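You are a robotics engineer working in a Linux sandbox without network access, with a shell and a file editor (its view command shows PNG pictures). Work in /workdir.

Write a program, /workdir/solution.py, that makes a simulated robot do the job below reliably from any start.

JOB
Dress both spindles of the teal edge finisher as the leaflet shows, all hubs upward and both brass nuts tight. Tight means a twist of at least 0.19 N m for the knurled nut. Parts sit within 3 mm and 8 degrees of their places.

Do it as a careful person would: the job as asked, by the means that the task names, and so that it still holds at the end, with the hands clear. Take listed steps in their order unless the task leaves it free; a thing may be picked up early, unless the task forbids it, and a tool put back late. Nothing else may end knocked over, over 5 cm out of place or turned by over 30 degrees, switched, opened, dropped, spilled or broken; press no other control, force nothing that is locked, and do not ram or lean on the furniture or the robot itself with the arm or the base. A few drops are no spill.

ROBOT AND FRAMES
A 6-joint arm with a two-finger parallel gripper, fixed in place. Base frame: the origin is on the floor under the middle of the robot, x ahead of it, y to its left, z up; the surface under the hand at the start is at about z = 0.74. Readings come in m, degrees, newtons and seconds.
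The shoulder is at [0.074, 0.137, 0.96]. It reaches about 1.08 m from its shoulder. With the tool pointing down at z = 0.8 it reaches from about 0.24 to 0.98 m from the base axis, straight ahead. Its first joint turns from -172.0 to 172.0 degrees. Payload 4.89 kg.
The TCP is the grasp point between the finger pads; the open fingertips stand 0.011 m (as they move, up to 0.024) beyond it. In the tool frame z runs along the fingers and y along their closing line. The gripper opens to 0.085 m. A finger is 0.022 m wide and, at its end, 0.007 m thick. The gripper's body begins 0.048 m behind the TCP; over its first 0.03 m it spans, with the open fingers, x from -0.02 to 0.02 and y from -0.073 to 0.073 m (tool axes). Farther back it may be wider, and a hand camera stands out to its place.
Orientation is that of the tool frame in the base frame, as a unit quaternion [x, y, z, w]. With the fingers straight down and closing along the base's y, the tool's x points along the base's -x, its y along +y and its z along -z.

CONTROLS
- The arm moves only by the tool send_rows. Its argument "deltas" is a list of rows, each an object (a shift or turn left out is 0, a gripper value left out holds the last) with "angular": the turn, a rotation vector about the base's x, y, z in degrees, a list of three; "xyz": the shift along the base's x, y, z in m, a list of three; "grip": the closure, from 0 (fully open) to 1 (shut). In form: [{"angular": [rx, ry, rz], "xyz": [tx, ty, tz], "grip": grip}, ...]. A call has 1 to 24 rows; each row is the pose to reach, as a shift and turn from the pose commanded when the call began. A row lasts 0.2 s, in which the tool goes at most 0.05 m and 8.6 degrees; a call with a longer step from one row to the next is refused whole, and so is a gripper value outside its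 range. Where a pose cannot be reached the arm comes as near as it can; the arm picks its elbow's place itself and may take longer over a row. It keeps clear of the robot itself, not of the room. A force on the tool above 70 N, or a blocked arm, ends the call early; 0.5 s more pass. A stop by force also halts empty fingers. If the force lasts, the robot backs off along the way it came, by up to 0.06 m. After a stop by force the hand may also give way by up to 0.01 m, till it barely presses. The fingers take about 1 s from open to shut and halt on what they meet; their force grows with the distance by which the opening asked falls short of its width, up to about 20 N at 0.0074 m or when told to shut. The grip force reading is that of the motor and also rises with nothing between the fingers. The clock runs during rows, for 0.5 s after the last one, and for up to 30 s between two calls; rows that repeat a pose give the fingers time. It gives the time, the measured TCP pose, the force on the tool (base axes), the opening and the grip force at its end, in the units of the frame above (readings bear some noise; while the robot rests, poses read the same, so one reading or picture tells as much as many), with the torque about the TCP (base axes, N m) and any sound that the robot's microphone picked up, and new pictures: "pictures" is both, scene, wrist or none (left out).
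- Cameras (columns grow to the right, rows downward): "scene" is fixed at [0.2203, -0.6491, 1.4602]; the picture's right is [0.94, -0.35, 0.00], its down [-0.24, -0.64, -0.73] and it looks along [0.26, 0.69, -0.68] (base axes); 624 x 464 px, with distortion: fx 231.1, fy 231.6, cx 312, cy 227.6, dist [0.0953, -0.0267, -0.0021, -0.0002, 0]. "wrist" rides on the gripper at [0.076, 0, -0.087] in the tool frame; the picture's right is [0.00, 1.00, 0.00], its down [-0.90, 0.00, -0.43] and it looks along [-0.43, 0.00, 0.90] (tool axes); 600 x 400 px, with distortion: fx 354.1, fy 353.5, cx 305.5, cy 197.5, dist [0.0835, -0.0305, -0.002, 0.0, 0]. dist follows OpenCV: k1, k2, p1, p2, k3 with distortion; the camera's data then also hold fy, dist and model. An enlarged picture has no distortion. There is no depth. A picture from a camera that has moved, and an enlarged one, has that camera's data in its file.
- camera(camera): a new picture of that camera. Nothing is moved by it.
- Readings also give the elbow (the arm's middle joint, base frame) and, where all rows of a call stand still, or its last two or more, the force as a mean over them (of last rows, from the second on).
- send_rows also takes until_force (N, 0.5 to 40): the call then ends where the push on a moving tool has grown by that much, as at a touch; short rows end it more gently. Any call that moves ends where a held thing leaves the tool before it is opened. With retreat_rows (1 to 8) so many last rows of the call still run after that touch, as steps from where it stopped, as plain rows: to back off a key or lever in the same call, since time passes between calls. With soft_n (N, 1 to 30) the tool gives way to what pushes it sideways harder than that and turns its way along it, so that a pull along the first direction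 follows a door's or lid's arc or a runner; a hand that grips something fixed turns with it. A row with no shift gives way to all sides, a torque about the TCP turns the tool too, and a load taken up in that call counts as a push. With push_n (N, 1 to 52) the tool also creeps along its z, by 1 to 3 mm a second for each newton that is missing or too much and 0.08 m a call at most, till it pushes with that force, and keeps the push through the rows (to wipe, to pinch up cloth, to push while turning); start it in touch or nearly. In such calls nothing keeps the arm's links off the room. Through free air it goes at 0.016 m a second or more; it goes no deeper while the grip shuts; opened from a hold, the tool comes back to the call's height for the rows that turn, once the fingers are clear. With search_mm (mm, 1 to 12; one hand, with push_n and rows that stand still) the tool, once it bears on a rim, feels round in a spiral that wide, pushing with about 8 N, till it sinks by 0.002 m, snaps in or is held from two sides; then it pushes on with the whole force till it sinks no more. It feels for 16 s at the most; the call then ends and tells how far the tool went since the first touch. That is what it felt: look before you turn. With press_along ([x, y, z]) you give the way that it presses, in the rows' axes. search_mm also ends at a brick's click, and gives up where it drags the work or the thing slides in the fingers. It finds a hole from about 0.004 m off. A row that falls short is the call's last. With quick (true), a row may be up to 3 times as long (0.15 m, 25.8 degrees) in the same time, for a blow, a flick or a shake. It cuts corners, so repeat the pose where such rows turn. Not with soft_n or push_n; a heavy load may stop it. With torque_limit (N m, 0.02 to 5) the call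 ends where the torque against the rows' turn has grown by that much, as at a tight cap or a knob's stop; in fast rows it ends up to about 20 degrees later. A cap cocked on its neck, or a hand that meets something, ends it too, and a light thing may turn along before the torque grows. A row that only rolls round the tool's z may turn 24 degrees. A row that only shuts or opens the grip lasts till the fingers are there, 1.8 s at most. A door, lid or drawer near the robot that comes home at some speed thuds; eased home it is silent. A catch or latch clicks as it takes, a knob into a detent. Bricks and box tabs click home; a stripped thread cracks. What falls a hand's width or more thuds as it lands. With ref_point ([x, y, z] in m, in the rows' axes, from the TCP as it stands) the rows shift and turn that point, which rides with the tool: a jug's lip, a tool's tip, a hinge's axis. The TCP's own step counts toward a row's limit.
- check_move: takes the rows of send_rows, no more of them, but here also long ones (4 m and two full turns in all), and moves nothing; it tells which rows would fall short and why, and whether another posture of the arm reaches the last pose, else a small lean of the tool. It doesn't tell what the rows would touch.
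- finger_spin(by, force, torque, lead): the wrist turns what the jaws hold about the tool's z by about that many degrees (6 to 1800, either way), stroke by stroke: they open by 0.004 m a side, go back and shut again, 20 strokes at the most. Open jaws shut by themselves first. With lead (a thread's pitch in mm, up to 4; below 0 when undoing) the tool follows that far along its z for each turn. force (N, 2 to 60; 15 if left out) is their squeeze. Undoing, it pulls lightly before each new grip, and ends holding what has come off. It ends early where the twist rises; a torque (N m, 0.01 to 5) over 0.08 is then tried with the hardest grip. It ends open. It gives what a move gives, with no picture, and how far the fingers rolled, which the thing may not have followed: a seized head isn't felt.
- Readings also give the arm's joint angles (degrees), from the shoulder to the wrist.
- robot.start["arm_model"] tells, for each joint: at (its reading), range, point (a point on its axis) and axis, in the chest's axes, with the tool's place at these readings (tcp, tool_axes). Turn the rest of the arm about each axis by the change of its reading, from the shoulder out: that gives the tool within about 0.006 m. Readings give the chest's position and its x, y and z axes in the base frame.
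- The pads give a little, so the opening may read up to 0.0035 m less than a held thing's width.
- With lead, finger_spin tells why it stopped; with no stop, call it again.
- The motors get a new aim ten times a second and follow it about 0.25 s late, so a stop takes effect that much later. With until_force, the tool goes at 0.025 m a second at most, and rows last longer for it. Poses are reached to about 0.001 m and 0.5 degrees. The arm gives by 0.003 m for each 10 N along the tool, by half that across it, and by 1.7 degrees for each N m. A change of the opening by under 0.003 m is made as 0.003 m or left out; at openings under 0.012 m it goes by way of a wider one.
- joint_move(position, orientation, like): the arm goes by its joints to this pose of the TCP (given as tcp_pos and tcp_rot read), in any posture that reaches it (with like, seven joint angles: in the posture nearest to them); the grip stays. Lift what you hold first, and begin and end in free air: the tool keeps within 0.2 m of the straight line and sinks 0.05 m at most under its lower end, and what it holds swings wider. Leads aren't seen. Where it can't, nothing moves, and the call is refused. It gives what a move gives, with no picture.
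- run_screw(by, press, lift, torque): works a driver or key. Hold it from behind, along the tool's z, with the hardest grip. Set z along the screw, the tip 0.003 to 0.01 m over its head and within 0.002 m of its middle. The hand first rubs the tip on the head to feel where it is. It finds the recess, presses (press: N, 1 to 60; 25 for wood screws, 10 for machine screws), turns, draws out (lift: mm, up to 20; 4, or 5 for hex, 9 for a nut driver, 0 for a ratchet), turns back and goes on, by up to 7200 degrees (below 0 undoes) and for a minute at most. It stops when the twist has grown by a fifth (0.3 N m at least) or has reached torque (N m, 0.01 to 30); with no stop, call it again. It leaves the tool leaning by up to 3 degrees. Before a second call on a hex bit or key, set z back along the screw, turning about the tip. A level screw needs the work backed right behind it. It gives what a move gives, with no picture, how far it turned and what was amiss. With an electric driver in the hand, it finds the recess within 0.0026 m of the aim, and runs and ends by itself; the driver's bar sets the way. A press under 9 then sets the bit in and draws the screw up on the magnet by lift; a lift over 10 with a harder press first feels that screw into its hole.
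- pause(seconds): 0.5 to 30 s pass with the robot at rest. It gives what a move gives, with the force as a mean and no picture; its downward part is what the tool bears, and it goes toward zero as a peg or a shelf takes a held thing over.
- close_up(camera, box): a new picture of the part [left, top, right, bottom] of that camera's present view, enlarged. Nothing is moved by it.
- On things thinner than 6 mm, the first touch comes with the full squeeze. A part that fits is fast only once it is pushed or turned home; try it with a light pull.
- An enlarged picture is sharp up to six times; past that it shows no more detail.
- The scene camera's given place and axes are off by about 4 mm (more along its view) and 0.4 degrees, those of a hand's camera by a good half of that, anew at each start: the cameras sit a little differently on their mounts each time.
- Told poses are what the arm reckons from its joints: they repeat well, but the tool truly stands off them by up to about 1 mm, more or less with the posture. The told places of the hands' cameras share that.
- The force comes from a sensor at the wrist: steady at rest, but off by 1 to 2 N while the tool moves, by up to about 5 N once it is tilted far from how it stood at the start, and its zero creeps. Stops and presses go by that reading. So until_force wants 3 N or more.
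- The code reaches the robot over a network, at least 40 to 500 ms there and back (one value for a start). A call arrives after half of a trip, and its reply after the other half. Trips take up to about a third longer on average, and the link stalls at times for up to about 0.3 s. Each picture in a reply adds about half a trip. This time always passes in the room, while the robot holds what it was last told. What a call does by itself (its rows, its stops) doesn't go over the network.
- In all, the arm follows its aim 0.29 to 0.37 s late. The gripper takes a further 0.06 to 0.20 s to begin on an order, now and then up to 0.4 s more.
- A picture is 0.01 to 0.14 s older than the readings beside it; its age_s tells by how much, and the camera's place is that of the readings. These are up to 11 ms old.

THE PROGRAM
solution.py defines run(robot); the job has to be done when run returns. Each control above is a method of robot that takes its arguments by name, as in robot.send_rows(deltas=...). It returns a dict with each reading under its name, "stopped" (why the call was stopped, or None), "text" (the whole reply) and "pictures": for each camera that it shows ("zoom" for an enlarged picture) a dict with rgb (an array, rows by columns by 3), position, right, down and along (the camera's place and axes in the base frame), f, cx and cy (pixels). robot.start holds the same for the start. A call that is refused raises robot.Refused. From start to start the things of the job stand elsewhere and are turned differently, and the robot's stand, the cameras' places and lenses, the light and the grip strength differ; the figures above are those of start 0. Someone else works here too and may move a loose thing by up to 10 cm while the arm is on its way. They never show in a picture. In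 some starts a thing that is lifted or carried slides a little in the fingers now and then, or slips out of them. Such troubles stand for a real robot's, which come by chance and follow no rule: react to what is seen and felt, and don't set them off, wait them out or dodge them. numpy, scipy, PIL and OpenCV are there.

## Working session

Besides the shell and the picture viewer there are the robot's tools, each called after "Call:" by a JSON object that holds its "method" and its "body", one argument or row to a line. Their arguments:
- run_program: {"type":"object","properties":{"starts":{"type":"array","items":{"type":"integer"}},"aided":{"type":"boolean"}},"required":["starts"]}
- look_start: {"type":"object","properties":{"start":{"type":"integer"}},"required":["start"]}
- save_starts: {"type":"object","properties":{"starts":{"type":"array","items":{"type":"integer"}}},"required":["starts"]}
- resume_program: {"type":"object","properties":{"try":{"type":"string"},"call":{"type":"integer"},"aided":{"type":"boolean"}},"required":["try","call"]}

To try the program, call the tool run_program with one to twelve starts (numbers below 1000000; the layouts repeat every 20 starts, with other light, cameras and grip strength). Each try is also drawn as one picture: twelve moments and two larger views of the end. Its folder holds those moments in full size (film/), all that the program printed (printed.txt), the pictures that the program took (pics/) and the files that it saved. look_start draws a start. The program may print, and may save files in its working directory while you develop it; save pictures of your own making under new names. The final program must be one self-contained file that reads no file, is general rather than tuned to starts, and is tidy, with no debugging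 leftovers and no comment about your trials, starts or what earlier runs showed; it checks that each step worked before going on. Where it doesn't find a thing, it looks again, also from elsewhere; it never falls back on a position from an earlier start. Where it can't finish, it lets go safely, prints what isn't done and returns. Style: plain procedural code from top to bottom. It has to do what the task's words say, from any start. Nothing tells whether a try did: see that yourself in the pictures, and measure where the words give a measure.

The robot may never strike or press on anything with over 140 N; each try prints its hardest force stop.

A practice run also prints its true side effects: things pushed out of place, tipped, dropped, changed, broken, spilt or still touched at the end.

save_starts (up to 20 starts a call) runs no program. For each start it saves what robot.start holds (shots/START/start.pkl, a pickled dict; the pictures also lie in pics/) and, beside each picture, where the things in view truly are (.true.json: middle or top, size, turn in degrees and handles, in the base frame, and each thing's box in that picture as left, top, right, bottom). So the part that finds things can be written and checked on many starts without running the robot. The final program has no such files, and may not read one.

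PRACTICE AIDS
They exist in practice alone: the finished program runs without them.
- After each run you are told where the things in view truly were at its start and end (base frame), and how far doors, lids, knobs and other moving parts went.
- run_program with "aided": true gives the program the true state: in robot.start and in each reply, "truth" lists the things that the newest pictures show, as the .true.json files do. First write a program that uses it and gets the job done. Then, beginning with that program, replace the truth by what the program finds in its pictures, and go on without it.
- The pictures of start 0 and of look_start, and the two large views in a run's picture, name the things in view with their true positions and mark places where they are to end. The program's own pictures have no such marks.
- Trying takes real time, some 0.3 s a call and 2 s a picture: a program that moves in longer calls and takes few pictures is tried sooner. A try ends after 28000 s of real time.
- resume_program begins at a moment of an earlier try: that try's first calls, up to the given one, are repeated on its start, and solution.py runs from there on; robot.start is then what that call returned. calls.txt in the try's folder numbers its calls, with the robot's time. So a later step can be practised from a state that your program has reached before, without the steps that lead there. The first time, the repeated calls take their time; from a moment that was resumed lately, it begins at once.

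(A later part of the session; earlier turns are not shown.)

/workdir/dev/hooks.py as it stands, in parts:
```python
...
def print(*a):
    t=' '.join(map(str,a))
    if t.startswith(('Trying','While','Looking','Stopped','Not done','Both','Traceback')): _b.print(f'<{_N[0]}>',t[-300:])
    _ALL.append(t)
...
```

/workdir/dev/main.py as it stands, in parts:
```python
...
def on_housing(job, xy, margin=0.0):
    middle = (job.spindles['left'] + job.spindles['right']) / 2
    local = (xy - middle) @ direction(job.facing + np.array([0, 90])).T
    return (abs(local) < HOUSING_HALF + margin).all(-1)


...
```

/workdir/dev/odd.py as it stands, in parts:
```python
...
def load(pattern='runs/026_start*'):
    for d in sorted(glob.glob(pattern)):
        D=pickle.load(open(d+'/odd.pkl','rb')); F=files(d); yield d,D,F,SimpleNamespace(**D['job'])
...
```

```bash
cd /workdir; sed -n 330,660p dev/main.py
```

```text
    view = close_view(job, top, reach + 0.009)
    face, match = search_outline(view, outline, np.r_[top, 0, 0, 0], reach)
    face, share = fit_outline(view, outline, face)
    if match < 0.55 or share < 0.6:
        return False
    if entry.kind == 'nut':
        inverted = search_outline(view, circle(NUT_BOSS), face, 0.0006)[1] > 0.18
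    else:
        inverted = part.hub < part.radius and search_outline(view, circle(part.hub - 0.0002), face, 0.0006)[1] < 0.25
    entry.xy, entry.angle, entry.lie = face[:2], face[5], 'upside down' if inverted else 'upright'
    return True


# ---------------------------------------------------------------- the map of the table

def disc_kernel(inner, outer):
    count = int(outer / CELL) + 1
    distance = CELL * np.hypot(*np.mgrid[-count:count + 1, -count:count + 1])
    return ((distance >= inner) & (distance <= outer)).astype(np.uint8)


def share_around(mask, seen, inner, outer):
    """For each cell, the share of a ring around it that the mask covers."""
    kernel = disc_kernel(inner, outer) / disc_kernel(inner, outer).sum()
    covered, visible = (cv2.filter2D(layer.astype(np.float32), -1, kernel) for layer in (mask, seen))
    return covered / np.maximum(visible, 0.75)


def distance_from(xy):
    return np.hypot(GRID[..., 0] - xy[0], GRID[..., 1] - xy[1])


def cells(points):
    index = np.round((points[..., :2] - CORNER) / CELL).astype(int)
    return tuple(np.moveaxis(np.clip(index, 0, np.array(GRID.shape[:2]) - 1), -1, 0))


def on_housing(job, xy, margin=0.0):
    middle = (job.spindles['left'] + job.spindles['right']) / 2
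    local = (xy - middle) @ direction(job.facing + np.array([0, 90])).T
    return (abs(local) < HOUSING_HALF + margin).all(-1)


def colour_chart(job):
    """Takes a picture with the fingers open and sorts the map's cells by their colour."""
    view, level = wide_view(job), job.table + 0.015
    points = np.dstack([GRID, np.full(GRID.shape[:2], level)])
    local, pixels = (points - view.position) @ view.axes.T, project(view, points)
    seen = local[..., 2] > 0.7 * np.linalg.norm(local, axis=2)
    seen &= ((pixels > 1) & (pixels < np.array(view.rgb.shape[1::-1]) - 2)).all(2)
    seen &= (local[..., 1] < 0.14 * local[..., 2]) | (abs(local[..., 0]) < 0.3 * local[..., 2])
    view.rgb = cv2.GaussianBlur(view.rgb, (0, 0), 0.8)
    red, green, blue = np.moveaxis(np.log(cv2.GaussianBlur(sample(view, points), (0, 0), 0.7) + 6), 2, 0)
    tone = np.dstack([(red + green + blue) / 3, red - green, blue - green])
    tone -= np.median(tone[seen & (tone[..., 2] < 0) & (abs(tone[..., 1]) < 0.15)], 0)
    plain = (seen & (np.hypot(tone[..., 1], tone[..., 2]) < 0.05) & (abs(tone[..., 0]) < 0.6)).astype(np.float32)
    shade = cv2.GaussianBlur(np.dstack([tone * plain[..., None], plain]), (0, 0), 20)
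    tone -= shade[..., :3] / (shade[..., 3:] + 0.002)
    costs = [((tone[..., 0] - light) / spread) ** 2 + ((tone[..., 1:] - np.float32(hue)) ** 2).sum(2) / tint ** 2
             + 2 * np.log(spread * tint * tint) for light, *hue, spread, tint in COLOURS.values()]
    nearest = np.argmin(costs, 0)
    masks = {name: seen & (nearest == index) for index, name in enumerate(COLOURS)}
    return SimpleNamespace(view=view, level=level, seen=seen, masks=masks)


def round_patches(chart, colour, ground, inner, radius):
    """Round patches of a colour that lie on the ground mask, as (point, score) pairs."""
    own = chart.masks[colour] | chart.masks['white'] & (colour == 'steel')
    around = share_around(1.0 * ground - own, chart.seen, radius + 0.005, radius + 0.015)
    score = cv2.GaussianBlur(share_around(own, chart.seen, inner, radius - 0.002) * around, (0, 0), 1.5)
    patches = []
    while score.max() > 0.25 and len(patches) < 6:
        xy = GRID[np.unravel_index(score.argmax(), score.shape)]
        patches.append((np.r_[xy, chart.level], float(score.max())))
        score[distance_from(xy) < 2 * radius] = 0
    return patches


def note_leaflet(job, chart):
    """Marks large white areas as the leaflet's board."""
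    contours, _ = cv2.findContours(chart.masks['white'].astype(np.uint8), cv2.RETR_EXTERNAL, cv2.CHAIN_APPROX_SIMPLE)
    for contour in contours:
        if cv2.contourArea(contour) * CELL ** 2 > 0.012:
            cv2.fillConvexPoly(job.leaflet, cv2.convexHull(contour), 1)


def loose_part(kind, xy, floor, score):
    """An entry for the list; its angle is that of its bore's corners, or of its axis if it lies on its side."""
    return SimpleNamespace(kind=kind, xy=xy, floor=floor, score=score, lie='upright', angle=0, misses=0, tried=[])


def note_parts(job, chart):
    """Adds the loose parts that a chart shows to the list, or renews their entries."""
    ground = chart.masks['table'] | chart.masks['teal'] & on_housing(job, GRID, 0.05)
    for kind in {kind for kind, _ in job.to_do}:
        part = PARTS[kind]
        inner = part.hub + 0.008 if 'wheel' in kind else 0.007
        for point, score in round_patches(chart, part.colour, ground, inner, part.radius):
            floor = job.table + HOUSING_TOP
            if not on_housing(job, along_sight(chart.view, point, floor + 0.7 * part.disc)[:2]):
                floor = job.table
            xy = along_sight(chart.view, point, floor + 0.7 * part.disc)[:2]
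            sight = np.array([along_sight(chart.view, point, job.table + z)[:2] for z in np.arange(0.05, 0.17, 0.01)])
            on_spindle = any(np.linalg.norm(sight - spindle, axis=1).min() < 0.015 for spindle in job.spindles.values())
            in_wall = floor == job.table and on_housing(job, xy, part.radius / 2)
            if on_spindle or in_wall or job.leaflet[cells(xy)] or np.linalg.norm(xy - SHOULDER[:2]) > 1.15:
                continue
            entry = next((old for old in job.loose
                          if old.kind == kind and np.linalg.norm(old.xy - xy) < part.radius + 0.015), None)
            if entry is None:
                job.loose.append(loose_part(kind, xy, floor, score))
            elif score > entry.score - 0.2:
                entry.xy, entry.floor, entry.score = xy, floor, max(score, entry.score)


def forget_gone_parts(job, chart):
    """Drops the entries whose place a chart shows bare."""
    for entry in list(job.loose):
        part, ground = PARTS[entry.kind], 'table' if entry.floor < job.table + 0.02 else 'teal'
        place = along_sight(chart.view, np.r_[entry.xy, entry.floor + 0.7 * part.disc], chart.level)
        if chart.masks[ground][distance_from(place) < part.radius].mean() > 0.8:
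            job.loose = [other for other in job.loose if other is not entry]


def sweep(job, attempt):
    """Charts the table from above; each attempt looks from other places."""
    yaw, shift = [(0, 0), (45, 0.07), (-45, -0.07)][attempt % 3]
    rise(job)
    set_opening(job, FULL_OPENING)
    move(job, np.r_[pulled_into_reach([*job.pose[:2], job.table + SURVEY, job.pose[3], 0])])
    charts = []
    for row, (x, tilt) in enumerate([(0.37, 0), (0.57, 0), (0.73, 10)]):
        for y in [-0.33, -0.04, 0.25][::(-1) ** row]:
            move(job, pulled_into_reach([x, y + shift, job.table + SURVEY, yaw, tilt]))
            charts.append(colour_chart(job))
    return charts


def list_parts(job, charts):
    for chart in charts:
        note_parts(job, chart)
    for chart in charts:
        forget_gone_parts(job, chart)


def height_map(job, leave_out=None):
    """How high things stand on each cell; 0 where the table is free."""
    heights = job.leaflet * (job.table + np.minimum(1.4 * CELL * np.cumsum(job.leaflet, 0) + 0.015, 0.27))
    blocks = [(on_housing(job, GRID), job.table + HOUSING_TOP + 0.003)]
    for side, spindle in job.spindles.items():
        distance, top = distance_from(spindle), job.table + FIRST_SEAT
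        lug = spindle + 0.48 * (spindle - job.spindles['left' if side == 'right' else 'right'])
        blocks += [(distance < 0.008, job.table + TIP[side]), (distance < COLLAR_RADIUS, top),
                   (distance_from(lug) < 0.016, job.table + 0.01)]
        for part in (PARTS[kind] for kind in job.dressed[side]):
            blocks += [(distance < part.radius, top + part.disc), (distance < part.hub, top + part.height)]
            top += part.height
    blocks += [(distance_from(entry.xy) < PARTS[entry.kind].radius + 0.004, entry.floor + PARTS[entry.kind].height)
               for entry in job.loose if entry.score > 0.4
               and (leave_out is None or np.linalg.norm(entry.xy - leave_out) > 0.025)]
    for mask, top in blocks:
        heights[mask] = np.maximum(heights[mask], top)
    return heights.astype(np.float32)


def free_spots(job):
    """Some roomy places, the best first, well within the stretch of table that the things stand on."""
    room = CELL * cv2.distanceTransform((height_map(job) == 0).astype(np.uint8), cv2.DIST_L2, 5)
    inside = np.minimum(GRID - job.bounds[0], job.bounds[1] - GRID).min(2)
    reach = distance_from(SHOULDER)
    merit = np.minimum(room, 0.11) + 0.2 * np.minimum(inside, 0.08) - 0.02 * distance_from(job.pose) - 0.1 * reach
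    merit[(inside < 0) | (room < 0.06) | (reach < 0.42) | (reach > 0.8)] = -1
    spots = []
    while len(spots) < 5 and merit.max() > -1:
        spots.append(GRID[np.unravel_index(merit.argmax(), merit.shape)])
        merit[distance_from(spots[-1]) < 0.08] = -1
    if not spots:
        raise Setback('there is no free place on the table')
    return spots


# ---------------------------------------------------------------- finding the finisher

def find_spindles(job, charts):
    """Takes the best pair of steel collars on teal for the spindles."""
    pairs = []
    for chart in charts:
        collars = [(along_sight(chart.view, point, job.table + COLLAR_LEVEL)[:2], score) for point, score
                   in round_patches(chart, 'steel', chart.masks['teal'], 0.005, COLLAR_RADIUS + 0.002)]
        pairs += [(a[1] + b[1], a[0], b[0]) for a, b in combinations(collars, 2)
                  if abs(np.linalg.norm(a[0] - b[0]) - SPINDLE_GAP) < 0.012 and not job.leaflet[cells(a[0])]]
    if not pairs:
        raise Setback('the finisher is not to be seen')
    _, *best = max(pairs, key=lambda pair: pair[0])
    set_spindles(job, *sorted(best, key=lambda xy: -xy[1]))


def set_spindles(job, left, right):
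    job.spindles = {'left': left, 'right': right}
    job.facing = np.degrees(np.arctan2(right[0] - left[0], left[1] - right[1]))


def feel_table(job):
    """Measures the table's height by a light touch."""
    spot = free_spots(job)[0]
    move(job, [*spot, job.table + CARRY, bearing(spot), 0])
    move_to_height(job, job.table + 0.08, step=0.02)
    if move_to_height(job, job.table - 0.01, step=0.003, touch=4):
        raise Setback('no table under the hand')
    height = job.pose[2] - finger_reach(job.reading['gripper_width'])
    rise(job)
    if abs(height - job.table) > 0.012:
        raise Setback('something lies on the place for feeling the table')
    job.table = height


def sight_spindles(job, twist):
    """Measures each spindle's collar from above and its tip from three sides, just where a held part will be."""
    sightings = []
    for index, (side, xy) in enumerate(job.spindles.items()):
        collar = (COLLAR_LEVEL, COLLAR_RADIUS, 0.05, 0.28, (0.0003, 0.002))
        tip = (TIP[side], TIP_RADIUS, 0, 0.013, (0.00015, 0.0003))
        for turn, (level, radius, ahead, above, doubt) in [(0, collar), (-100, tip), (0, tip), (100, tip)]:
            centre, yaw = np.r_[xy, job.table + level], bearing(xy) + turn + twist
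            move(job, pulled_into_reach([*xy + ahead * direction(yaw), centre[2] + above, yaw, 0]), step=0.025)
            view = close_view(job, centre, radius + 0.012)
            face, match = best_outline(view, circle(radius), 0.012, [
                np.r_[along_sight(view, centre, centre[2] + shift), 0, 0, 0] for shift in np.linspace(-0.009, 0.009, 7)])
            face, _ = fit_outline(view, circle(radius), face, rise_by=0.005)
            if match > 0.4:
                sightings.append((view, index, centre[2], view.axes @ (face[:3] - view.position), doubt))
        rise(job)
    return sightings


def calibrate(job, attempt):
    """Solves for the spindles' exact places and the error of the camera's mount."""
    job.camera_error = np.zeros(6)
    sightings = sight_spindles(job, 20 * attempt)

    def misfit(unknown):
        errors = [unknown[:3] / 0.002, unknown[3:6] / 0.003]
        for view, index, level, seen, (across, along) in sightings:
            camera, ray = corrected(view, unknown[:6]), seen / np.linalg.norm(seen)
            error = camera.axes @ (np.r_[unknown[6 + 2 * index:8 + 2 * index], level] - camera.position) - seen
            errors.append((error - (error @ ray) * ray) / across + (error @ ray) * ray / along)
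        return np.concatenate(errors)

    solution = least_squares(misfit, np.r_[np.zeros(6), job.spindles['left'], job.spindles['right']],
                             x_scale=0.001, loss='soft_l1')
    left, right = solution.x[6:8], solution.x[8:]
    agreeing = (abs(solution.fun[6:]).reshape(-1, 3) < 5).all(1).sum()
    if agreeing < 7 or abs(np.linalg.norm(left - right) - SPINDLE_GAP) > 0.002:
        raise Setback('the spindles are not seen well')
    job.camera_error = solution.x[:6]
    set_spindles(job, left, right)


def get_bearings(job):
    for attempt in range(3):
        try:
            charts = sweep(job, attempt)
            for chart in charts:
                note_leaflet(job, chart)
            find_spindles(job, charts)
            list_parts(job, charts)
            places = [*job.spindles.values(), *(entry.xy for entry in job.loose if entry.score > 0.7)]
            job.bounds = np.min(places, 0), np.max(places, 0)
            feel_table(job)
            calibrate(job, attempt)
            return
        except Setback as setback:
            print('Looking again:', setback)
    raise Setback('the finisher could not be located')


# ---------------------------------------------------------------- picking up

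def measure_on_side(chart, entry):
    """Renews a listed part's entry if its patch of colour is the oblong of its side. Returns whether it is."""
    part = PARTS[entry.kind]
    place = along_sight(chart.view, np.r_[entry.xy, entry.floor + 0.7 * part.disc], chart.level)
    points = GRID[chart.masks[part.colour] & (distance_from(place) < 1.5 * part.radius + 0.004)]
    if len(points) < 20:
        return False
    spread, axes = np.linalg.eigh(np.cov(points.T))
    width, length = np.sqrt(12 * abs(spread))
    if not (1.5 * part.radius < length < 2.3 * part.radius and 0.75 * part.disc < width < length / 1.18):
        return False
    entry.xy = along_sight(chart.view, np.r_[points.mean(0), chart.level], entry.floor + part.radius)[:2]
    entry.angle, entry.lie = np.degrees(np.arctan2(axes[1, 0], axes[0, 0])), 'on its side'
    return True


def find_part(job, kind):
    """Looks closely at a loose part of this kind. Returns its entry."""
    sweeps = 0
    for _ in range(12):
        entry = max((entry for entry in job.loose if entry.kind == kind),
                    key=lambda entry: entry.score - 0.2 * entry.misses, default=None)
        if entry is None or entry.score - 0.2 * entry.misses < 0.2:
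            if sweeps == 3:
                break
            list_parts(job, sweep(job, sweeps))
            sweeps += 1
            continue
        yaw = bearing(entry.xy) + [0, 70, -70][entry.misses % 3]
        travel(job, pulled_into_reach([*entry.xy, job.table + CARRY, yaw, 0]))
        set_opening(job, FULL_OPENING)
        chart = colour_chart(job)
        list_parts(job, [chart])
        if any(entry is other for other in job.loose):
            if measure_flat(job, entry, 0.009) or measure_on_side(chart, entry):
                return entry
            entry.misses += 1
    raise Setback(f'no {kind} is to be seen')


def hand_points(opening):
    """Points on the underside of the fingers, the camera and the wrist, in the tool frame."""
    tip, half = finger_reach(opening), opening / 2
    outline = [(0.011, half, tip), (0.011, half + 0.007, tip), (0.012, half + 0.012, tip - 0.02),
               (0.018, half + 0.024, tip - 0.032), (0.02, half + 0.035, tip - 0.045), (0.02, 0.073, -PALM),
               (0.02, 0.045, -PALM), (0.02, 0.015, -PALM)]
    points = [(a * x, b * y, z) for x, y, z in outline for a in (-1, 0, 1) for b in (-1, 1)]
    points += [(x, y, -0.08) for x in (-0.06, -0.045, 0.05, 0.065, 0.08, 0.092) for y in (-0.018, 0, 0.018)]
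    points += [(*np.interp(back, [0.075, 0.14, 0.19], [0.04, 0.05, 0.07]) * direction(angle), -back)
               for back in np.arange(0.075, 0.32, 0.02) for angle in range(0, 360, 15)]
    return np.array(points)
```

```bash
cd /workdir; sed -n 660,1000p dev/main.py; cat dev/hooks.py; cat dev/build.sh; cat dev/expbase.py; cat dev/exp9.py; cat dev/odd.py; cat dev/ed.py
```

```text
def best_pose(job, options, part, leave_out=None):
    """Of (cost, pose) pairs, the one that is in reach and costs least once nearness to other things is added."""
    heights = height_map(job, leave_out)
    margins = [(cv2.dilate(heights, disc_kernel(0, margin)), penalty) for margin, penalty
               in ((0.002, 3000), (0.005, 300), (0.008, 60), (0.012, 15), (0.02, 10))]
    hand, plans = hand_points(2 * part.hub + 0.012), []
    forearm = np.array([[*radius * direction(angle), -0.065] for radius in (0.025, 0.06) for angle in range(0, 360, 30)])
    for cost, pose in options:
        joint = wrist_joint(pose)[0]
        if in_reach(pose) and in_reach(overhead(job, pose)) and joint[2] > job.table + 0.09:
            points = np.vstack([pose[:3] + orientation(*pose[3:]).apply(hand), joint + forearm])
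            under = cells(points)
            plans.append((cost + sum(penalty for layer, penalty in margins if (layer[under] > points[:, 2]).any()), pose))
    return min(plans, key=lambda plan: plan[0], default=(np.inf, None))


def as_it_lies(entry):
    """The part with its place for gripping; one that is not upright is taken across its whole width."""
    part = PARTS[entry.kind]
    if entry.lie == 'upright':
        return part
    return part._replace(hub=part.radius, grip=max(part.radius - 0.012, 0.002) if entry.lie == 'on its side' else 0.002)


def grasp_pose(part, xy, floor, yaw, tilt):
    """The pose that has the hub between the pads and their lowest corner at the part's grip height."""
    edge = 1 if tilt >= 0 else -1
    inset = np.interp(abs(tilt), [10, 20, 39, 45, 62], [0.011, 0.0055, 0.0025, 0.0025, -0.004])
    corner = np.r_[xy - edge * inset * direction(yaw), floor + part.grip]
    return np.r_[corner - orientation(yaw, tilt).apply([0.011 * edge, 0, finger_reach(2 * part.hub)]), yaw, tilt]


def plan_grasp(job, entry):
    """The best grasp of a loose part and its cost; a grasp that only serves to shift the part costs more."""
    part, ahead, options = as_it_lies(entry), bearing(entry.xy), []
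    for tilt in {*RIGHTING[entry.lie], 0, 10, 20, 27, 33, 39, 45, -10, -20, -30}:
        turns = np.arange(-175, 156, 5 if tilt == 0 else 10)
        if entry.lie == 'on its side':
            turns = wrap(entry.angle - ahead + np.array([0, 180]), 360)
        for turn in turns[(turns >= -175 + 0.6 * abs(tilt)) & (turns <= 155 - 0.6 * abs(tilt))]:
            pose = grasp_pose(part, entry.xy, entry.floor, ahead + turn, tilt)
            cost = 0.1 * abs(turn) + (0 if tilt in RIGHTING[entry.lie] else 100 + abs(tilt))
            options.append((cost + sum(400 for tried in entry.tried if np.linalg.norm(tried[3:] - pose[3:]) < 20), pose))
    return best_pose(job, options, part, leave_out=entry.xy)


def reach_for(job, part, pose):
    """Brings the fingers down on both sides of a part's hub."""
    travel(job, pose)
    set_opening(job, 2 * part.hub + 0.012)
    move(job, pose, step=0.005, touch=5)
    if job.pose[2] - pose[2] > min(part.height - part.grip - 0.005, 0.008):
        raise Setback('the hand met something on its way down')


def lift(job, kind, part, floor, spin, rest_tilt=0):
    """Closes the fingers on a part whose underside is at that height, and raises it."""
    set_opening(job, 0)
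    if not holds(job, part):
        raise Setback(f'the fingers did not close on the {kind}')
    job.held = SimpleNamespace(kind=kind, part=part, drop=job.reading['tcp_pos'][2] - floor,
                               spin=spin - job.pose[3], rest_tilt=rest_tilt)
    job.loose = [entry for entry in job.loose if np.linalg.norm(entry.xy - job.pose[:2]) > 0.03]
    rise(job)


def pick_up(job, kind):
    """Takes a loose part. Returns whether it is held upright, ready for a spindle."""
    entry = find_part(job, kind)
    part, (_, pose) = as_it_lies(entry), plan_grasp(job, entry)
    if pose is None or 2 * part.hub > FULL_OPENING:
        entry.misses += 1
        raise Setback(f'the {kind} lies {entry.lie} and the hand cannot take it')
    entry.tried.append(pose)
    reach_for(job, part, pose)
    ready = entry.lie == 'upright' and pose[4] == 0
    if ready:
        if not measure_flat(job, entry, 0.005) or entry.lie != 'upright':
            raise Setback(f'the {kind} is not between the fingers')
        move(job, job.pose + np.r_[entry.xy - job.reading['tcp_pos'][:2], 0, 0, 0])
    job.loose = [other for other in job.loose if other is not entry]
    lift(job, kind, part, entry.floor, entry.angle, RIGHTING[entry.lie].get(pose[4], pose[4]))
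    return ready


def let_go(job):
    set_opening(job, job.reading['gripper_width'] + 0.013)
    job.held = None


def put_down(job):
    """Sets the held part on a free spot of the table."""
    held = job.held
    rise(job)
    _, pose = best_pose(job, [
        (10 * rank + 0.1 * abs(turn), grasp_pose(held.part, spot, job.table, bearing(spot) + turn, held.rest_tilt))
        for rank, spot in enumerate(free_spots(job)) for turn in range(-120, 121, 30)], held.part)
    if pose is None:
        raise Setback(f'there is no room for the {held.kind}')
    travel(job, pose)
    move_to_height(job, pose[2] + 0.06, step=0.02)
    if move_to_height(job, pose[2] - held.part.grip - 0.012, step=0.003, touch=4):
        raise Setback(f'the {held.kind} did not come to rest on the table')
    let_go(job)
    job.loose.append(loose_part(held.kind, pose[:2], job.table, score=2.0))
    rise(job)


def take_upright(job, kind):
    """Shifts and rights a part until it can be taken from straight above."""
    for _ in range(6):
        if pick_up(job, kind):
            return
        put_down(job)
    raise Setback(f'the {kind} cannot be taken upright')


def make_room(job, kind, side):
    """Moves the loose parts aside that the hand could no longer get at with this part on that spindle."""
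    later = SimpleNamespace(**{**vars(job), 'dressed': {**job.dressed, side: [*job.dressed[side], kind]}})
    for entry in list(job.loose):
        needed = any(entry.kind == wanted for wanted, _ in job.to_do[1:])
        if (needed and entry.score > 0.6 and np.linalg.norm(entry.xy - job.spindles[side]) < 0.2
                and plan_grasp(later, entry)[0] > 200 > plan_grasp(job, entry)[0]):
            entry.score += 2
            pick_up(job, entry.kind)
            put_down(job)


# ---------------------------------------------------------------- dressing a spindle

def seat_height(job, side):
    return job.table + FIRST_SEAT + sum(PARTS[kind].height for kind in job.dressed[side])


def measure_held(job):
    """The top face of the part in the fingers."""
    kind = job.held.kind
    top = np.array(job.reading['tcp_pos']) + [0, 0, PARTS[kind].height - job.held.drop]
    view = close_view(job, top, 0.02)
    face, match = best_outline(view, bore(kind), 0.008, [
        np.r_[top - [0, 0, sag], job.pose[3], pitch, 0] for sag in (0, 0.005) for pitch in (0, -8, 8)])
    face, share = fit_outline(view, bore(kind), face, rise_by=0.004, pitch_by=8)
    if match < 0.4 or share < 0.6:
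        raise Setback(f'the {kind} does not sit well in the fingers')
    return face


def line_up(job, side, offset):
    """Brings the held part level over a spindle, with its bore turned that far from the hexagon's likely turn."""
    held, spindle, aim = job.held, job.spindles[side], job.facing + offset
    yaw = bearing(spindle)
    if held.kind != 'nut':
        yaw += wrap(aim - held.spin - yaw, 60)
    move(job, [*spindle, job.table + CARRY, yaw, job.pose[4]])
    for _ in range(4):
        face = measure_held(job)
        held.drop, held.spin = job.reading['tcp_pos'][2] - face[2] + PARTS[held.kind].height, face[5]
        turn = 0 if held.kind == 'nut' else wrap(aim - face[3] - face[5], 60)
        lean = face[4] if abs(face[4]) > 1.5 else 0
        move(job, job.pose + np.r_[spindle - face[:2], 0, turn, lean])
        if abs(turn) < 2 and lean == 0:
            return
    raise Setback(f'the {held.kind} keeps shifting in the fingers')


def slide_on(job, side):
    """Lowers the held part down a spindle and lets go; where it is held up, lifts it and lines it up anew."""
    held, tip = job.held, job.table + TIP[side]
    if held.kind == 'nut':
        rest, engaged = tip - NUT_LEAD_IN, tip - NUT_LEAD_IN + 0.002
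    else:
        rest, engaged = seat_height(job, side), tip - THREAD - 0.004
    for offset in (0, 0, 10, -10, 20, -20, 30):
        line_up(job, side, offset)
        move_to_height(job, max(rest + held.drop - 0.004, tip - PALM + 0.003), step=0.003, touch=7)
        if job.pose[2] - held.drop < engaged:
            let_go(job)
            return
        rise(job)
    raise Setback(f'the {held.kind} does not go on the spindle')


def tighten(job, side):
    """Runs the nut between the open fingers down its spindle until it is tight."""
    move(job, [*job.spindles[side], job.pose[2], job.pose[3], 0])
    for _ in range(6):
        job.reading = job.robot.finger_spin(by=1080, lead=NUT_PITCH, torque=NUT_TWIST, force=20)
        take_over_pose(job)
        stopped = job.reading['stopped'] or ''
        slipped_at = re.search(r'at about ([\d.]+) N m', stopped)
        if 'rose to the torque' in stopped or slipped_at and float(slipped_at[1]) > 0.21:
            return
        if stopped and not slipped_at:
            raise Setback(stopped)
    raise Setback('the nut does not come tight')


def height_on_spindle(job, kind, side):
    """Looks at a spindle. Returns the height of this part's underside there, or None if it is not on it."""
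    part, spindle, seat, tip = PARTS[kind], job.spindles[side], seat_height(job, side), job.table + TIP[side]
    travel(job, [*spindle - 0.03 * direction(bearing(spindle)), tip, bearing(spindle), 0])
    set_opening(job, FULL_OPENING)
    view = close_view(job, np.r_[spindle, (seat + tip) / 2 + part.height], 0.05)
    outline = bore(kind) if kind == 'nut' else circle(part.hub - 0.0002)
    face, match = best_outline(view, outline, 0.0005, [
        np.r_[spindle, level + part.height, 0, 0, 0] for level in np.arange(seat - 0.002, tip + 0.002, 0.001)])
    _, green, blue = np.median(sample(view, in_room(face, circle(0.011).points)[None])[0], 0)
    if match < 0.4 or kind == 'nut' and blue > 0.6 * green:
        return None
    return face[2] - part.height


def free_hand(job):
    """Leaves the hand empty and raised. Returns whether it had lost a part."""
    for _ in range(3):
        try:
            job.reading = job.robot.pause(seconds=0.5)
            lost = job.held is not None and not holds(job, job.held.part)
            if job.held is None or lost:
                let_go(job)
                rise(job)
            else:
                put_down(job)
            return lost
        except Setback as setback:
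            print('While backing off:', setback)
    raise Setback('the hand cannot be freed')


def dress(job, kind, side):
    """Fits one part, and looks at the spindle after each attempt."""
    part, spindle, height = PARTS[kind], job.spindles[side], None
    for _ in range(8):
        done = lost = False
        try:
            if height is None:
                make_room(job, kind, side)
                take_upright(job, kind)
                slide_on(job, side)
            else:
                reach_for(job, part, grasp_pose(part, spindle, height, bearing(spindle), 0))
                if kind != 'nut':
                    lift(job, kind, part, height, job.facing)
                    slide_on(job, side)
            if kind == 'nut':
                tighten(job, side)
            rise(job)
            done = True
        except Setback as setback:
            print('Trying again:', setback)
            lost = free_hand(job)
        height = height_on_spindle(job, kind, side)
        if height is not None and height < seat_height(job, side) + 0.0015 and (done or kind != 'nut'):
            job.dressed[side].append(kind)
            return
        if height is None and (lost or done):
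            list_parts(job, sweep(job, 0))
    raise Setback(f'the {kind} could not be fitted on the {side} spindle')


def run(robot):
    job = SimpleNamespace(robot=robot, reading=robot.start, table=0.74, camera_error=np.zeros(6), held=None,
                          leaflet=np.zeros(GRID.shape[:2], np.uint8), loose=[], to_do=list(STEPS),
                          dressed={'left': [], 'right': []})
    take_over_pose(job)
    job.camera = as_view(robot.start['pictures']['wrist'])
    job.camera.position = job.rotation.inv().apply(job.camera.position - job.pose[:3])
    job.camera.axes = job.rotation.inv().apply(job.camera.axes)
    try:
        get_bearings(job)
        while job.to_do:
            dress(job, *job.to_do[0])
            job.to_do.pop(0)
        move_to_height(job, job.table + CARRY + 0.05)
        print('Both spindles are dressed and both nuts are tight.')
    except Setback as setback:
        print('Stopped:', setback)
        print('Not done:', ', '.join(f'{kind} ({side})' for kind, side in job.to_do))


# ---- development hooks
import time as _time, pickle as _pickle, traceback as _tb
_N=[0]; _TRUTH=[None]; _ALL=[]
import builtins as _b
def print(*a):
    t=' '.join(map(str,a))
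    if t.startswith(('Trying','While','Looking','Stopped','Not done','Both','Traceback')): _b.print(f'<{_N[0]}>',t[-300:])
    _ALL.append(t)
def _f(v):
    if isinstance(v,np.ndarray): return str(np.round(v,4).tolist())
    if isinstance(v,(float,np.floating)): return f'{v:.4f}'
    if isinstance(v,(tuple,list)): return '('+', '.join(_f(x) for x in v)+')'
    if isinstance(v,SimpleNamespace): return '{'+', '.join(f'{k}={_f(x)}' for k,x in vars(v).items() if k in('kind','xy','score','floor','drop','spin','lie','angle'))+'}'
    return str(v)
def _trace(name,args=True):
    g=globals()[name]
    def w(*a,**k):
        r=g(*a,**k)
        print(f'  [{_N[0]}] {name}',_f([x for x in a if isinstance(x,str)]) if args else '','->',_f(r))
        return r
    globals()[name]=w
for _n in ('fit_outline','plan_grasp','free_spots','height_on_spindle','measure_held','find_part'): _trace(_n)
_trace('best_outline'); _trace('measure_flat'); _trace('measure_on_side')
class _Robot:
    def __init__(s,r): s.r=r; s.start=r.start; s.Refused=r.Refused
    def __getattr__(s,n):
        def call(**k):
            _N[0]+=1
            r=getattr(s.r,n)(**k)
            if r.get('truth') and n in('camera','close_up'):
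                _TRUTH[0]=r['truth']
                if n=='close_up': print(f'  [{_N[0]}] truth',[(t['name'],t['centre'],t['yaw'],t['tilt']) for t in r['truth'] if 'centre' in t and t['name']!='leaflet'][:4])
            if n=='finger_spin': print(f'  [{_N[0]}] spin',' | '.join(l for l in r['text'].split('\n') if not l.startswith(('joint','elbow','chest','tcp_rot'))))
            elif n=='send_rows' and (r['stopped'] or r.get('sound') or 'until_force' in k or 'grip' in k['deltas'][0]):
                print(f"  [{_N[0]}] t={r['t']} p={r['tcp_pos']} F={r['contact_force']} T={r['wrist_torque']} w={r['gripper_width']} g={r['grasp_force']}",(r['stopped'] or '').replace("the force on the tool changed by as much as was asked; the commanded pose now lies on the row's line, as far along as the tool got",'TOUCH'),r.get('sound') or '')
            return r
        return call
_dress=dress
def dress(job,kind,side):
    _pickle.dump({k:v for k,v in vars(job).items() if k not in('robot','camera','reading')},open(f'job_{_N[0]}.pkl','wb'))
    print('=====',kind,side,'t',job.reading['t'],'call',_N[0]); return _dress(job,kind,side)
_gb=get_bearings
def get_bearings(job):
    _gb(job)
    print('table',_f(job.table),'spindles',_f(list(job.spindles.values())),'facing',_f(job.facing),'err',_f(job.camera_error),'bounds',_f(job.bounds))
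    for e in job.loose: print('   ',_f(e))
    _pickle.dump({k:v for k,v in vars(job).items() if k not in('robot','camera','reading')},open('job.pkl','wb'))
_run=run
def run(robot):
    try: _run(_Robot(robot))
    except Exception: print(_tb.format_exc())
    open('log.txt','w').write('\n'.join(_ALL))
#!/bin/sh
cd /workdir
if [ "$1" = final ]; then cp dev/main.py solution.py; else cat dev/main.py dev/hooks.py > solution.py; fi
python3 -c "import ast;ast.parse(open('solution.py').read())" && wc -l solution.py

def _job(robot):
    job = SimpleNamespace(robot=robot, reading=robot.start, table=0.74, camera_error=np.zeros(6), held=None,
                          leaflet=np.zeros(GRID.shape[:2], np.uint8), loose=[], to_do=list(STEPS),
                          dressed={'left': [], 'right': []})
    take_over_pose(job)
    job.camera = as_view(robot.start['pictures']['wrist'])
    job.camera.position = job.rotation.inv().apply(job.camera.position - job.pose[:3])
    job.camera.axes = job.rotation.inv().apply(job.camera.axes)
    return job
def run(robot):
    try: _exp(_Robot(robot))
    except Exception: print(_tb.format_exc())
    open('log.txt','w').write('\n'.join(_ALL))

NAME={'steel flange':'flange','grooved burnisher':'burnisher','knurled nut':'nut'}
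def _parts(T): return [dict(t,name=NAME.get(t['name'],t['name'])) for t in T if NAME.get(t['name'],t['name']) in PARTS]
def _exp(robot):
    job=_job(robot)
    charts=sweep(job,0)
    for c in charts: note_leaflet(job,c)
    find_spindles(job,charts); list_parts(job,charts)
    places=[*job.spindles.values(),*(e.xy for e in job.loose if e.score>0.7)]; job.bounds=np.min(places,0),np.max(places,0)
    rng=np.random.default_rng(int(abs(robot.start['tcp_pos'][0])*1e4)); mid=(job.spindles['left']+job.spindles['right'])/2
    for kind in ('flange','nut','burnisher','bristle wheel','flange','felt wheel','nut','cotton wheel','spacer'):
        try:
            job.loose=[e for e in job.loose if e.score>0.6]; pick_up(job,kind)
            P=PARTS[kind]; mode=rng.choice(['edge','edge','top','wheel'])
            wheels=[e for e in job.loose if 'wheel' in e.kind and e.score>0.7 and in_reach([*e.xy,job.table+CARRY,0,0])]
            if mode=='wheel' and wheels:
                xy=wheels[rng.integers(len(wheels))].xy+rng.uniform(0.035,0.05+P.radius*0.4)*direction(rng.uniform(0,360)); z=0.09
            else:
                side=rng.integers(4); u=rng.uniform(-1,1); out=rng.uniform(0.1,0.5)*P.radius if mode!='top' else -rng.uniform(0.015,0.04)
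                xy=mid+[(-0.06-out,0.13*u),(-0.06-out,0.13*u),(0.06+out,0.13*u),(0.05*u,np.sign(rng.normal())*(0.138+out))][side]; z=0.225 if mode=='top' or rng.random()<0.3 else 0.11
            pose=pulled_into_reach([*xy,job.table+CARRY,bearing(xy)+(170-345*(xy[0]>mid[0]+0.03) if xy[0]>mid[0]+0.03 else 0),job.pose[4]]); travel(job,pose)
            try: move_to_height(job,job.table+z,step=0.005,touch=4)
            except Setback: pass
            let_go(job); job.robot.pause(seconds=2.0); rise(job)
        except Setback as s:
            free_hand(job)
    data={'sweep':_N[0],'views':[],'job':{k:v for k,v in vars(job).items() if k not in('robot','camera','reading')}}
    T={}
    real=globals()['wide_view']
    def spy(job):
        r=job.robot.camera(camera='wrist')
        for t in _parts(r['truth']): T[tuple(t['centre'])]=t
        return as_view(r['pictures']['wrist'])
    globals()['wide_view']=spy
    sweep(job,0); data['sweep_end']=_N[0]; data['truth']=list(T.values())
    for t in data['truth']:
        if t['centre'][2]<0.7 or np.linalg.norm(t['centre'][:2])>1.15 or t['tilt']==0 and abs(t['foot_top_z'][0]-0.74)<0.002 and np.linalg.norm(t['centre'][:2]-mid)>0.16: continue
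        xy=np.array(t['centre'][:2]); calls=[]
        for turn in (-100,0,100):
            travel(job,pulled_into_reach([*xy,job.table+CARRY,bearing(xy)+turn,0])); job.robot.camera(camera='wrist'); calls.append(_N[0])
        data['views'].append((t,calls)); _b.print(t['name'],t['centre'],t['tilt'])
    _pickle.dump(data,open('odd.pkl','wb'))
import sys,glob,pickle; sys.path.insert(0,'dev')
import main
from main import *
from t1 import pic
from pics import files
def load(pattern='runs/026_start*'):
    for d in sorted(glob.glob(pattern)):
        D=pickle.load(open(d+'/odd.pkl','rb')); F=files(d); yield d,D,F,SimpleNamespace(**D['job'])
def chart_of(job,f):
    main.wide_view=lambda job:as_view(pic(f)); return colour_chart(job)
if __name__=='__main__':
    rows=[]
    for d,D,F,job in load():
        for t,calls in D['views']:
            if t['tilt'] in (0,180) and t['centre'][2]<0.76: continue
            row=[]
            for c in calls:
                v=as_view(pic(F[c])); p=project(v,np.array(t['centre'])).astype(int)
                im=cv2.copyMakeBorder(v.rgb.astype(np.uint8)[:,:,::-1],100,100,100,100,0)[p[1]:p[1]+200,p[0]:p[0]+200].copy(); row.append(im)
            cv2.putText(row[0],f"{d[-3:]} {t['name']} {t['tilt']}",(2,12),0,0.45,(0,0,255),1); rows.append(np.hstack(row))
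    while len(rows)%3: rows.append(rows[0]*0)
    cv2.imwrite('/tmp/s.png',np.vstack([np.hstack(rows[i:i+3]) for i in range(0,len(rows),3)]))
import re
class Ed:
    def __init__(s,p='/workdir/dev/main.py'): s.p=p; s.s=open(p).read()
    def swap(s,name,new):
        i=s.s.index('def '+name+'('); m=re.search(r'\n\n\n(def |# ---)',s.s[i:]); j=i+m.start() if m else len(s.s)
        s.s=s.s[:i]+new.strip('\n')+('' if m else '\n')+s.s[j:]
    def drop(s,name):
        i=s.s.index('def '+name+'('); m=re.search(r'\n\n\n(def |# ---)',s.s[i:]); s.s=s.s[:i]+s.s[i+m.start()+3:]
    def rep(s,a,b):
        assert s.s.count(a)==1,(s.s.count(a),a); s.s=s.s.replace(a,b)
    def save(s): open(s.p,'w').write(s.s)
```

```bash
cd /workdir; ls runs | tail -30; cat dev/t1.py | head -30; cat dev/pics.py; python3 - <<'E'
import sys; sys.path.insert(0,'dev')
from odd import *
for d,D,F,job in load():
    print(d, len(D['views']))
    for t,calls in D['views']:
        print('   ',t['name'],t['centre'],t['tilt'],t['yaw'], 'housing' if on_housing(job,np.array(t['centre'][:2])) else '')
print(t)
E
```

```text
016_start205
017_start200
017_start202
017_start203
017_start204
017_start206
017_start207
017_start209
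017_start210
017_start211
017_start212
018_start7
019_start19
020_start7
021_start206
021_start209
021_start211
022_start210
023_start203
023_start210
024_start207
024_start211
024_start219
025_start200
026_start200
026_start202
026_start204
026_start205
026_start210
026_start212
import sys,glob,json,time,pickle; sys.path.insert(0,'dev')
from main import *
def pic(f):
    c=json.load(open(f.replace('.png','.json'))); c['rgb']=cv2.imread(f)[:,:,::-1].copy(); return c
if __name__=='__main__':
    np.set_printoptions(precision=4,suppress=True,linewidth=150)
    for n,kind,xy in [('003','flange',[0.669,0.329]),('008','bristle wheel',[0.793,0.29]),('013','burnisher',[0.508,0.22]),('018','cotton wheel',[0.509,-0.079]),('023','felt wheel',[0.64,-0.257]),('027','spacer',[0.839,-0.142]),('032','nut',[0.57,0.051])]:
        v=as_view(pic(f'runs/005_start0/pics/{n}_zoom.png')); t=time.time()
        f,m=search_outline(v,bore(kind),np.r_[xy,0.74+PARTS[kind].height,0,0,0],0.009)
        print(kind,f,round(m,2),*fit_outline(v,bore(kind),f),fit_outline(v,bore(kind),f,0.004,8)[0],round(time.time()-t,2))
    for n,kind,k in [('011','flange',0),('031','flange',1),('051','bristle wheel',0),('071','burnisher',0),('089','cotton wheel',1),('109','felt wheel',1),('127','spacer',1)]:
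        v=as_view(pic(f'runs/008_start0/pics/{n}_zoom.png')); p=PARTS[kind]
        top=np.r_[[[0.7173,0.1252],[0.7174,-0.0247]][k],0.95-finger_reach(2*p.hub)-p.grip+p.height]
        f,m=search_outline(v,bore(kind),np.r_[top,0,0,0],0.008)
        print(kind,f,round(m,2),*fit_outline(v,bore(kind),f),*fit_outline(v,bore(kind),f,0.004,8))
    for k,f in enumerate(sorted(glob.glob('runs/007_start0/pics/*zoom.png'))[:10]):
        v=as_view(pic(f)); t=time.time()
        f,m=search_outline(v,circle(COLLAR_RADIUS),np.r_[[[0.716,0.126,0.7925],[0.716,-0.0245,0.7925]][k//5],0,0,0],0.012)
        print(f,round(m,2),*fit_outline(v,circle(COLLAR_RADIUS),f,0.005),round(time.time()-t,2))
    for pose in ([0.95,0,0.77,0,0],[0.97,0,0.77,0,0],[0.93,0,0.965,0,0],[0.96,-0.49,0.78,-28,30],[0.96,-0.49,0.78,-28,25]): print(wrist_joint(np.array(pose)))
import glob,sys
def files(d):
    calls=[l.split() for l in open(d+'/calls.txt')]
    out={}
    for name,suffix in (('close_up','zoom'),('camera','wrist')):
        fs=sorted((f for f in glob.glob(f'{d}/pics/*_{suffix}.png') if not f.endswith('000_wrist.png')),key=lambda f:int(f.split('/')[-1].split('_')[0]))
        ns=[int(c[0]) for c in calls if c[-1]==name]
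        out.update(zip(ns[len(ns)-len(fs):],fs))
    return out
if __name__=='__main__':
    F=files(glob.glob('runs/'+sys.argv[1]+'*')[0] if not sys.argv[1].startswith('runs') else sys.argv[1]); print(*[F[int(n)] for n in sys.argv[2:]])
runs/026_start200 5
    flange [0.488, -0.024, 0.747] 180 -122.0 
    bristle wheel [0.583, 0.131, 0.755] 180 -22.0 
    flange [0.862, 0.051, 0.747] 0 63.0 
    cotton wheel [0.774, 0.096, 0.804] 6 -6.0 housing
    felt wheel [0.827, -0.003, 0.755] 3 -129.0 
runs/026_start202 5
    flange [0.898, -0.039, 0.747] 180 -84.0 
    felt wheel [0.584, 0.081, 0.753] 180 -104.0 
    spacer [0.663, 0.338, 0.764] 0 -125.0 
    nut [0.699, -0.372, 0.757] 90 -30.0 
    nut [0.656, 0.249, 0.748] 180 21.0 
runs/026_start204 6
    flange [0.853, 0.039, 0.747] 0 -133.0 
    bristle wheel [0.562, 0.021, 0.755] 0 -115.0 
    flange [0.747, -0.317, 0.747] 180 16.0 
    cotton wheel [0.689, 0.181, 0.779] 34 12.0 
    nut [0.769, -0.237, 0.748] 180 159.0 
    nut [0.807, 0.106, 0.748] 180 128.0 
runs/026_start205 1
    flange [0.918, -0.014, 0.747] 0 -45.0 
runs/026_start210 6
    bristle wheel [0.783, 0.195, 0.755] 180 -117.0 
    burnisher [0.66, 0.128, 0.804] 0 -52.0 housing
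    cotton wheel [0.624, -0.079, 0.782] 38 -66.0 
    felt wheel [0.636, 0.021, 0.784] 54 -76.0 
    spacer [0.811, -0.097, 0.746] 0 -54.0 
    nut [0.775, 0.033, 0.798] 0 38.0 
runs/026_start212 5
    bristle wheel [0.979, 0.077, 0.757] 2 -14.0 
    burnisher [0.799, 0.011, 0.804] 0 49.0 housing
    cotton wheel [0.796, -0.163, 0.786] 46 155.0 
    felt wheel [0.795, 0.163, 0.783] 51 163.0 
    nut [0.57, -0.107, 0.748] 180 -177.0 
{'name': 'nut', 'centre': [0.57, -0.107, 0.748], 'size': [0.034, 0.034, 0.016], 'yaw': -177.0, 'tilt': 180, 'foot_top_z': [0.74, 0.756]}
```

```bash
cd /workdir; ls runs/024_start219 runs/024_start219/pics | head -20; grep -n -v "truth\|fit_outline\|best_outline" runs/024_start219/log.txt | cut -c1-220 | sed -n 1,75p
```

```text
runs/024_start219:
calls.txt
film
film.png
job.pkl
job_42.pkl
job_64.pkl
log.txt
pics
printed.txt
solution.py

runs/024_start219/pics:
000_scene.json
000_scene.png
000_wrist.json
000_wrist.png
005_wrist.json
005_wrist.png
007_wrist.json
1:  [1] t=1.0 p=[0.6079, 0.0945, 1.075] F=[-0.1, -0.1, -0.1] T=[0.02, -0.02, -0.01] w=0.0852 g=0.0  
2:  [20] free_spots () -> ([0.676, 0.312], [0.676, -0.028], [0.84, 0.174], [0.806, 0.286])
3:  [23] t=48.2 p=[0.6763, 0.3123, 0.7515] F=[-0.4, -0.2, 1.0] T=[0.0, -0.06, 0.02] w=0.0852 g=0.2 stopped in row 24: TOUCH 
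28:table 0.7402 spindles ([0.8163, -0.0243], [0.8164, -0.1743]) facing 0.0570 err [0.0012, 0.0007, 0.0043, 0.0008, 0.0004, 0.0006] bounds ([0.6748, -0.466], [0.9422, 0.365])
29:    {kind=cotton wheel, xy=[0.8337, -0.3789], floor=0.7400, score=0.9084, lie=upright, angle=0}
30:    {kind=flange, xy=[0.6748, -0.1595], floor=0.7400, score=0.9250, lie=upright, angle=0}
31:    {kind=flange, xy=[0.4255, -0.4799], floor=0.7400, score=0.2823, lie=upright, angle=0}
32:    {kind=spacer, xy=[0.707, -0.466], floor=0.7400, score=0.8425, lie=upright, angle=0}
33:    {kind=felt wheel, xy=[0.6943, -0.328], floor=0.7400, score=0.9077, lie=upright, angle=0}
34:    {kind=bristle wheel, xy=[0.7345, 0.0972], floor=0.7400, score=0.9046, lie=upright, angle=0}
35:    {kind=nut, xy=[0.7711, 0.365], floor=0.7400, score=0.8776, lie=upright, angle=0}
36:    {kind=bristle wheel, xy=[0.3885, 0.4792], floor=0.7400, score=0.4161, lie=upright, angle=0}
37:    {kind=flange, xy=[0.4131, 0.3424], floor=0.7400, score=0.4686, lie=upright, angle=0}
38:    {kind=burnisher, xy=[0.7449, 0.2183], floor=0.7400, score=0.9025, lie=upright, angle=0}
39:    {kind=felt wheel, xy=[0.2697, 0.2035], floor=0.7400, score=0.2573, lie=upright, angle=0}
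40:    {kind=nut, xy=[0.8746, -0.1828], floor=0.7900, score=0.8287, lie=upright, angle=0}
41:    {kind=nut, xy=[0.7864, -0.3728], floor=0.7400, score=0.2973, lie=upright, angle=0}
42:    {kind=flange, xy=[0.9422, -0.0502], floor=0.7400, score=0.9246, lie=upright, angle=0}
43:    {kind=flange, xy=[0.7898, -0.7244], floor=0.7400, score=0.3606, lie=upright, angle=0}
44:    {kind=nut, xy=[0.9164, -0.1651], floor=0.7400, score=0.8170, lie=upright, angle=0}
45:    {kind=flange, xy=[0.7202, -0.3196], floor=0.7400, score=0.3113, lie=upright, angle=0}
46:===== flange left t 91.6 call 42
47:  [42] plan_grasp () -> (0.0000, [0.6748, -0.1595, 0.7696, -14.5464, 0.0])
48:  [42] plan_grasp () -> (0.0000, [0.7345, 0.0972, 0.783, 8.1971, 0.0])
49:  [42] plan_grasp () -> (28.0000, [0.8746, -0.1828, 0.8166, -42.645, 0.0])
50:  [42] plan_grasp () -> (111.5000, [0.9379, -0.051, 0.7712, 11.7463, 10.0])
51:  [42] plan_grasp () -> (26.5000, [0.9164, -0.1651, 0.7666, -175.9107, 0.0])
52:  [44] t=97.6 p=[0.6752, -0.1594, 0.9652] F=[0.0, 0.2, -0.4] T=[0.0, -0.02, 0.0] w=0.0852 g=0.1  
55:  [46] measure_flat () -> True
56:  [46] find_part (flange) -> {kind=flange, xy=[0.6772, -0.1593], floor=0.7402, score=0.9250, lie=upright, angle=23.0710}
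57:  [46] plan_grasp () -> (0.0000, [0.6772, -0.1593, 0.7698, -14.474, 0.0])
58:  [48] t=102.3 p=[0.6773, -0.1593, 0.9655] F=[0.2, 0.1, -0.4] T=[-0.01, 0.01, -0.01] w=0.0404 g=0.0  
59:  [49] t=108.0 p=[0.6776, -0.1588, 0.8479] F=[-0.2, 0.0, -0.4] T=[0.0, -0.05, 0.01] w=0.0404 g=0.0  
60:  [50] t=112.3 p=[0.6774, -0.1587, 0.7697] F=[-0.4, -0.2, -0.1] T=[0.04, -0.06, 0.0] w=0.04 g=0.0  
63:  [51] measure_flat () -> True
64:  [53] t=115.5 p=[0.6773, -0.1602, 0.7701] F=[-0.3, 0.5, -0.2] T=[-0.02, -0.03, -0.02] w=0.0276 g=27.1  
68:  [56] measure_held () -> [0.8162, -0.0236, 0.949, 22.4093, -0.231, -22.2697]
69:  [58] t=128.0 p=[0.8166, -0.0245, 0.8942] F=[-0.2, 0.3, -0.6] T=[-0.03, -0.04, 0.0] w=0.0276 g=26.9  
70:  [59] t=132.6 p=[0.8166, -0.0244, 0.844] F=[-0.1, 0.2, -0.6] T=[-0.01, -0.04, 0.01] w=0.0276 g=27.1  
71:  [60] t=134.0 p=[0.8166, -0.0245, 0.8441] F=[-0.3, 0.3, 0.0] T=[-0.02, -0.07, 0.02] w=0.0412 g=0.1  
72:  [63] t=139.7 p=[0.7864, -0.0234, 0.9651] F=[0.5, 0.5, -0.1] T=[-0.05, 0.06, 0.0] w=0.0848 g=0.1  
75:  [64] height_on_spindle (flange, left) -> 0.8032
76:===== flange right t 139.7 call 64
77:  [64] plan_grasp () -> (0.0000, [0.6956, -0.3293, 0.7792, -27.3891, 0.0])
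78:  [64] plan_grasp () -> (26.0000, [0.8702, -0.1584, 0.8168, -21.0649, 0.0])
79:  [64] plan_grasp () -> (26.5000, [0.9164, -0.1651, 0.7666, -175.9107, 0.0])
80:  [66] t=144.0 p=[0.9321, -0.0491, 0.9649] F=[-0.5, 0.4, -0.1] T=[-0.03, -0.08, 0.01] w=0.0848 g=0.0  
83:  [68] measure_flat () -> True
84:  [68] find_part (flange) -> {kind=flange, xy=[0.944, -0.0475], floor=0.7402, score=0.9265, lie=upright, angle=25.9773}
85:  [68] plan_grasp () -> (111.5000, [0.9397, -0.0484, 0.7714, 11.9268, 10.0])
86:  [70] t=149.0 p=[0.9393, -0.0476, 0.9653] F=[-1.4, 0.2, -0.7] T=[-0.02, -0.22, -0.02] w=0.0404 g=0.0  
87:  [71] t=154.7 p=[0.9395, -0.0478, 0.8454] F=[-1.1, 0.0, 0.0] T=[0.02, -0.16, 0.0] w=0.0404 g=0.0  
88:  [72] t=158.8 p=[0.9395, -0.0479, 0.7711] F=[-0.5, -0.1, 0.4] T=[0.02, -0.08, 0.01] w=0.0404 g=0.1  
89:  [73] t=160.3 p=[0.9395, -0.0479, 0.7712] F=[-0.8, -0.2, 0.5] T=[-0.01, -0.14, 0.0] w=0.028 g=27.0  
90:  [74] free_spots () -> ([0.676, -0.028], [0.676, -0.11], [0.676, -0.19], [0.676, 0.312], [0.84, 0.174])
91:  [77] t=173.4 p=[0.672, -0.027, 0.771] F=[-1.0, -0.1, 0.6] T=[0.02, -0.14, 0.01] w=0.028 g=27.1 stopped in row 23: TOUCH 
92:  [78] t=174.9 p=[0.672, -0.027, 0.7711] F=[-0.9, 0.0, 0.0] T=[0.0, -0.15, 0.0] w=0.0408 g=0.0  
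93:  [81] t=180.8 p=[0.6716, -0.0269, 0.9653] F=[-0.2, 0.4, -0.4] T=[-0.03, -0.05, 0.0] w=0.0852 g=0.1  
96:  [83] measure_flat () -> True
97:  [83] find_part (flange) -> {kind=flange, xy=[0.6761, -0.0273], floor=0.7402, score=2.0000, lie=upright, angle=11.6318}
98:  [83] plan_grasp () -> (0.0000, [0.6761, -0.0273, 0.7698, -2.5348, 0.0])
99:  [85] t=185.6 p=[0.6757, -0.0269, 0.9653] F=[-0.6, 0.1, -0.2] T=[-0.01, -0.13, 0.0] w=0.0396 g=0.1  
100:  [86] t=191.3 p=[0.676, -0.0263, 0.8478] F=[0.3, -0.6, 0.0] T=[0.1, 0.01, 0.01] w=0.0396 g=0.1  
101:  [87] t=195.6 p=[0.6758, -0.0266, 0.7697] F=[-0.3, 0.3, 0.3] T=[-0.03, -0.06, 0.01] w=0.0396 g=0.0  
104:  [88] measure_flat () -> True
105:  [90] t=198.8 p=[0.6768, -0.0273, 0.7698] F=[-0.2, 0.0, 0.2] T=[0.04, -0.05, 0.0] w=0.028 g=26.4  
106:  [91] t=201.2 p=[0.6768, -0.0276, 0.9655] F=[-0.1, -0.3, -0.6] T=[0.07, -0.03, -0.02] w=0.0 g=12.6 stopped in row 9: the held thing left the tool; the commanded pose is now the measured one 
107:Trying again: stopped in row 9: the held thing left the tool; the commanded pose is now the measured one
108:  [93] t=203.8 p=[0.6769, -0.0277, 0.9653] F=[-0.4, -0.2, -0.8] T=[0.06, -0.08, -0.02] w=0.0128 g=0.0  
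109:  [95] t=207.9 p=[0.7869, -0.1677, 0.9654] F=[-0.4, 0.0, -0.1] T=[0.02, -0.07, 0.0] w=0.0852 g=0.1  
112:  [96] height_on_spindle (flange, right) -> None
113:  [97] t=209.9 p=[0.7869, -0.1677, 0.9654] F=[-0.4, 0.5, -0.1] T=[-0.06, -0.06, 0.0] w=0.0852 g=0.0  
114:  [116] plan_grasp () -> (0.0000, [0.6943, -0.326, 0.7792, -27.1995, 0.0])
115:  [116] plan_grasp () -> (34.0000, [0.8727, -0.1493, 0.8168, -100.4105, 0.0])
116:  [116] plan_grasp () -> (26.5000, [0.9184, -0.1631, 0.7668, -175.7573, 0.0])
```

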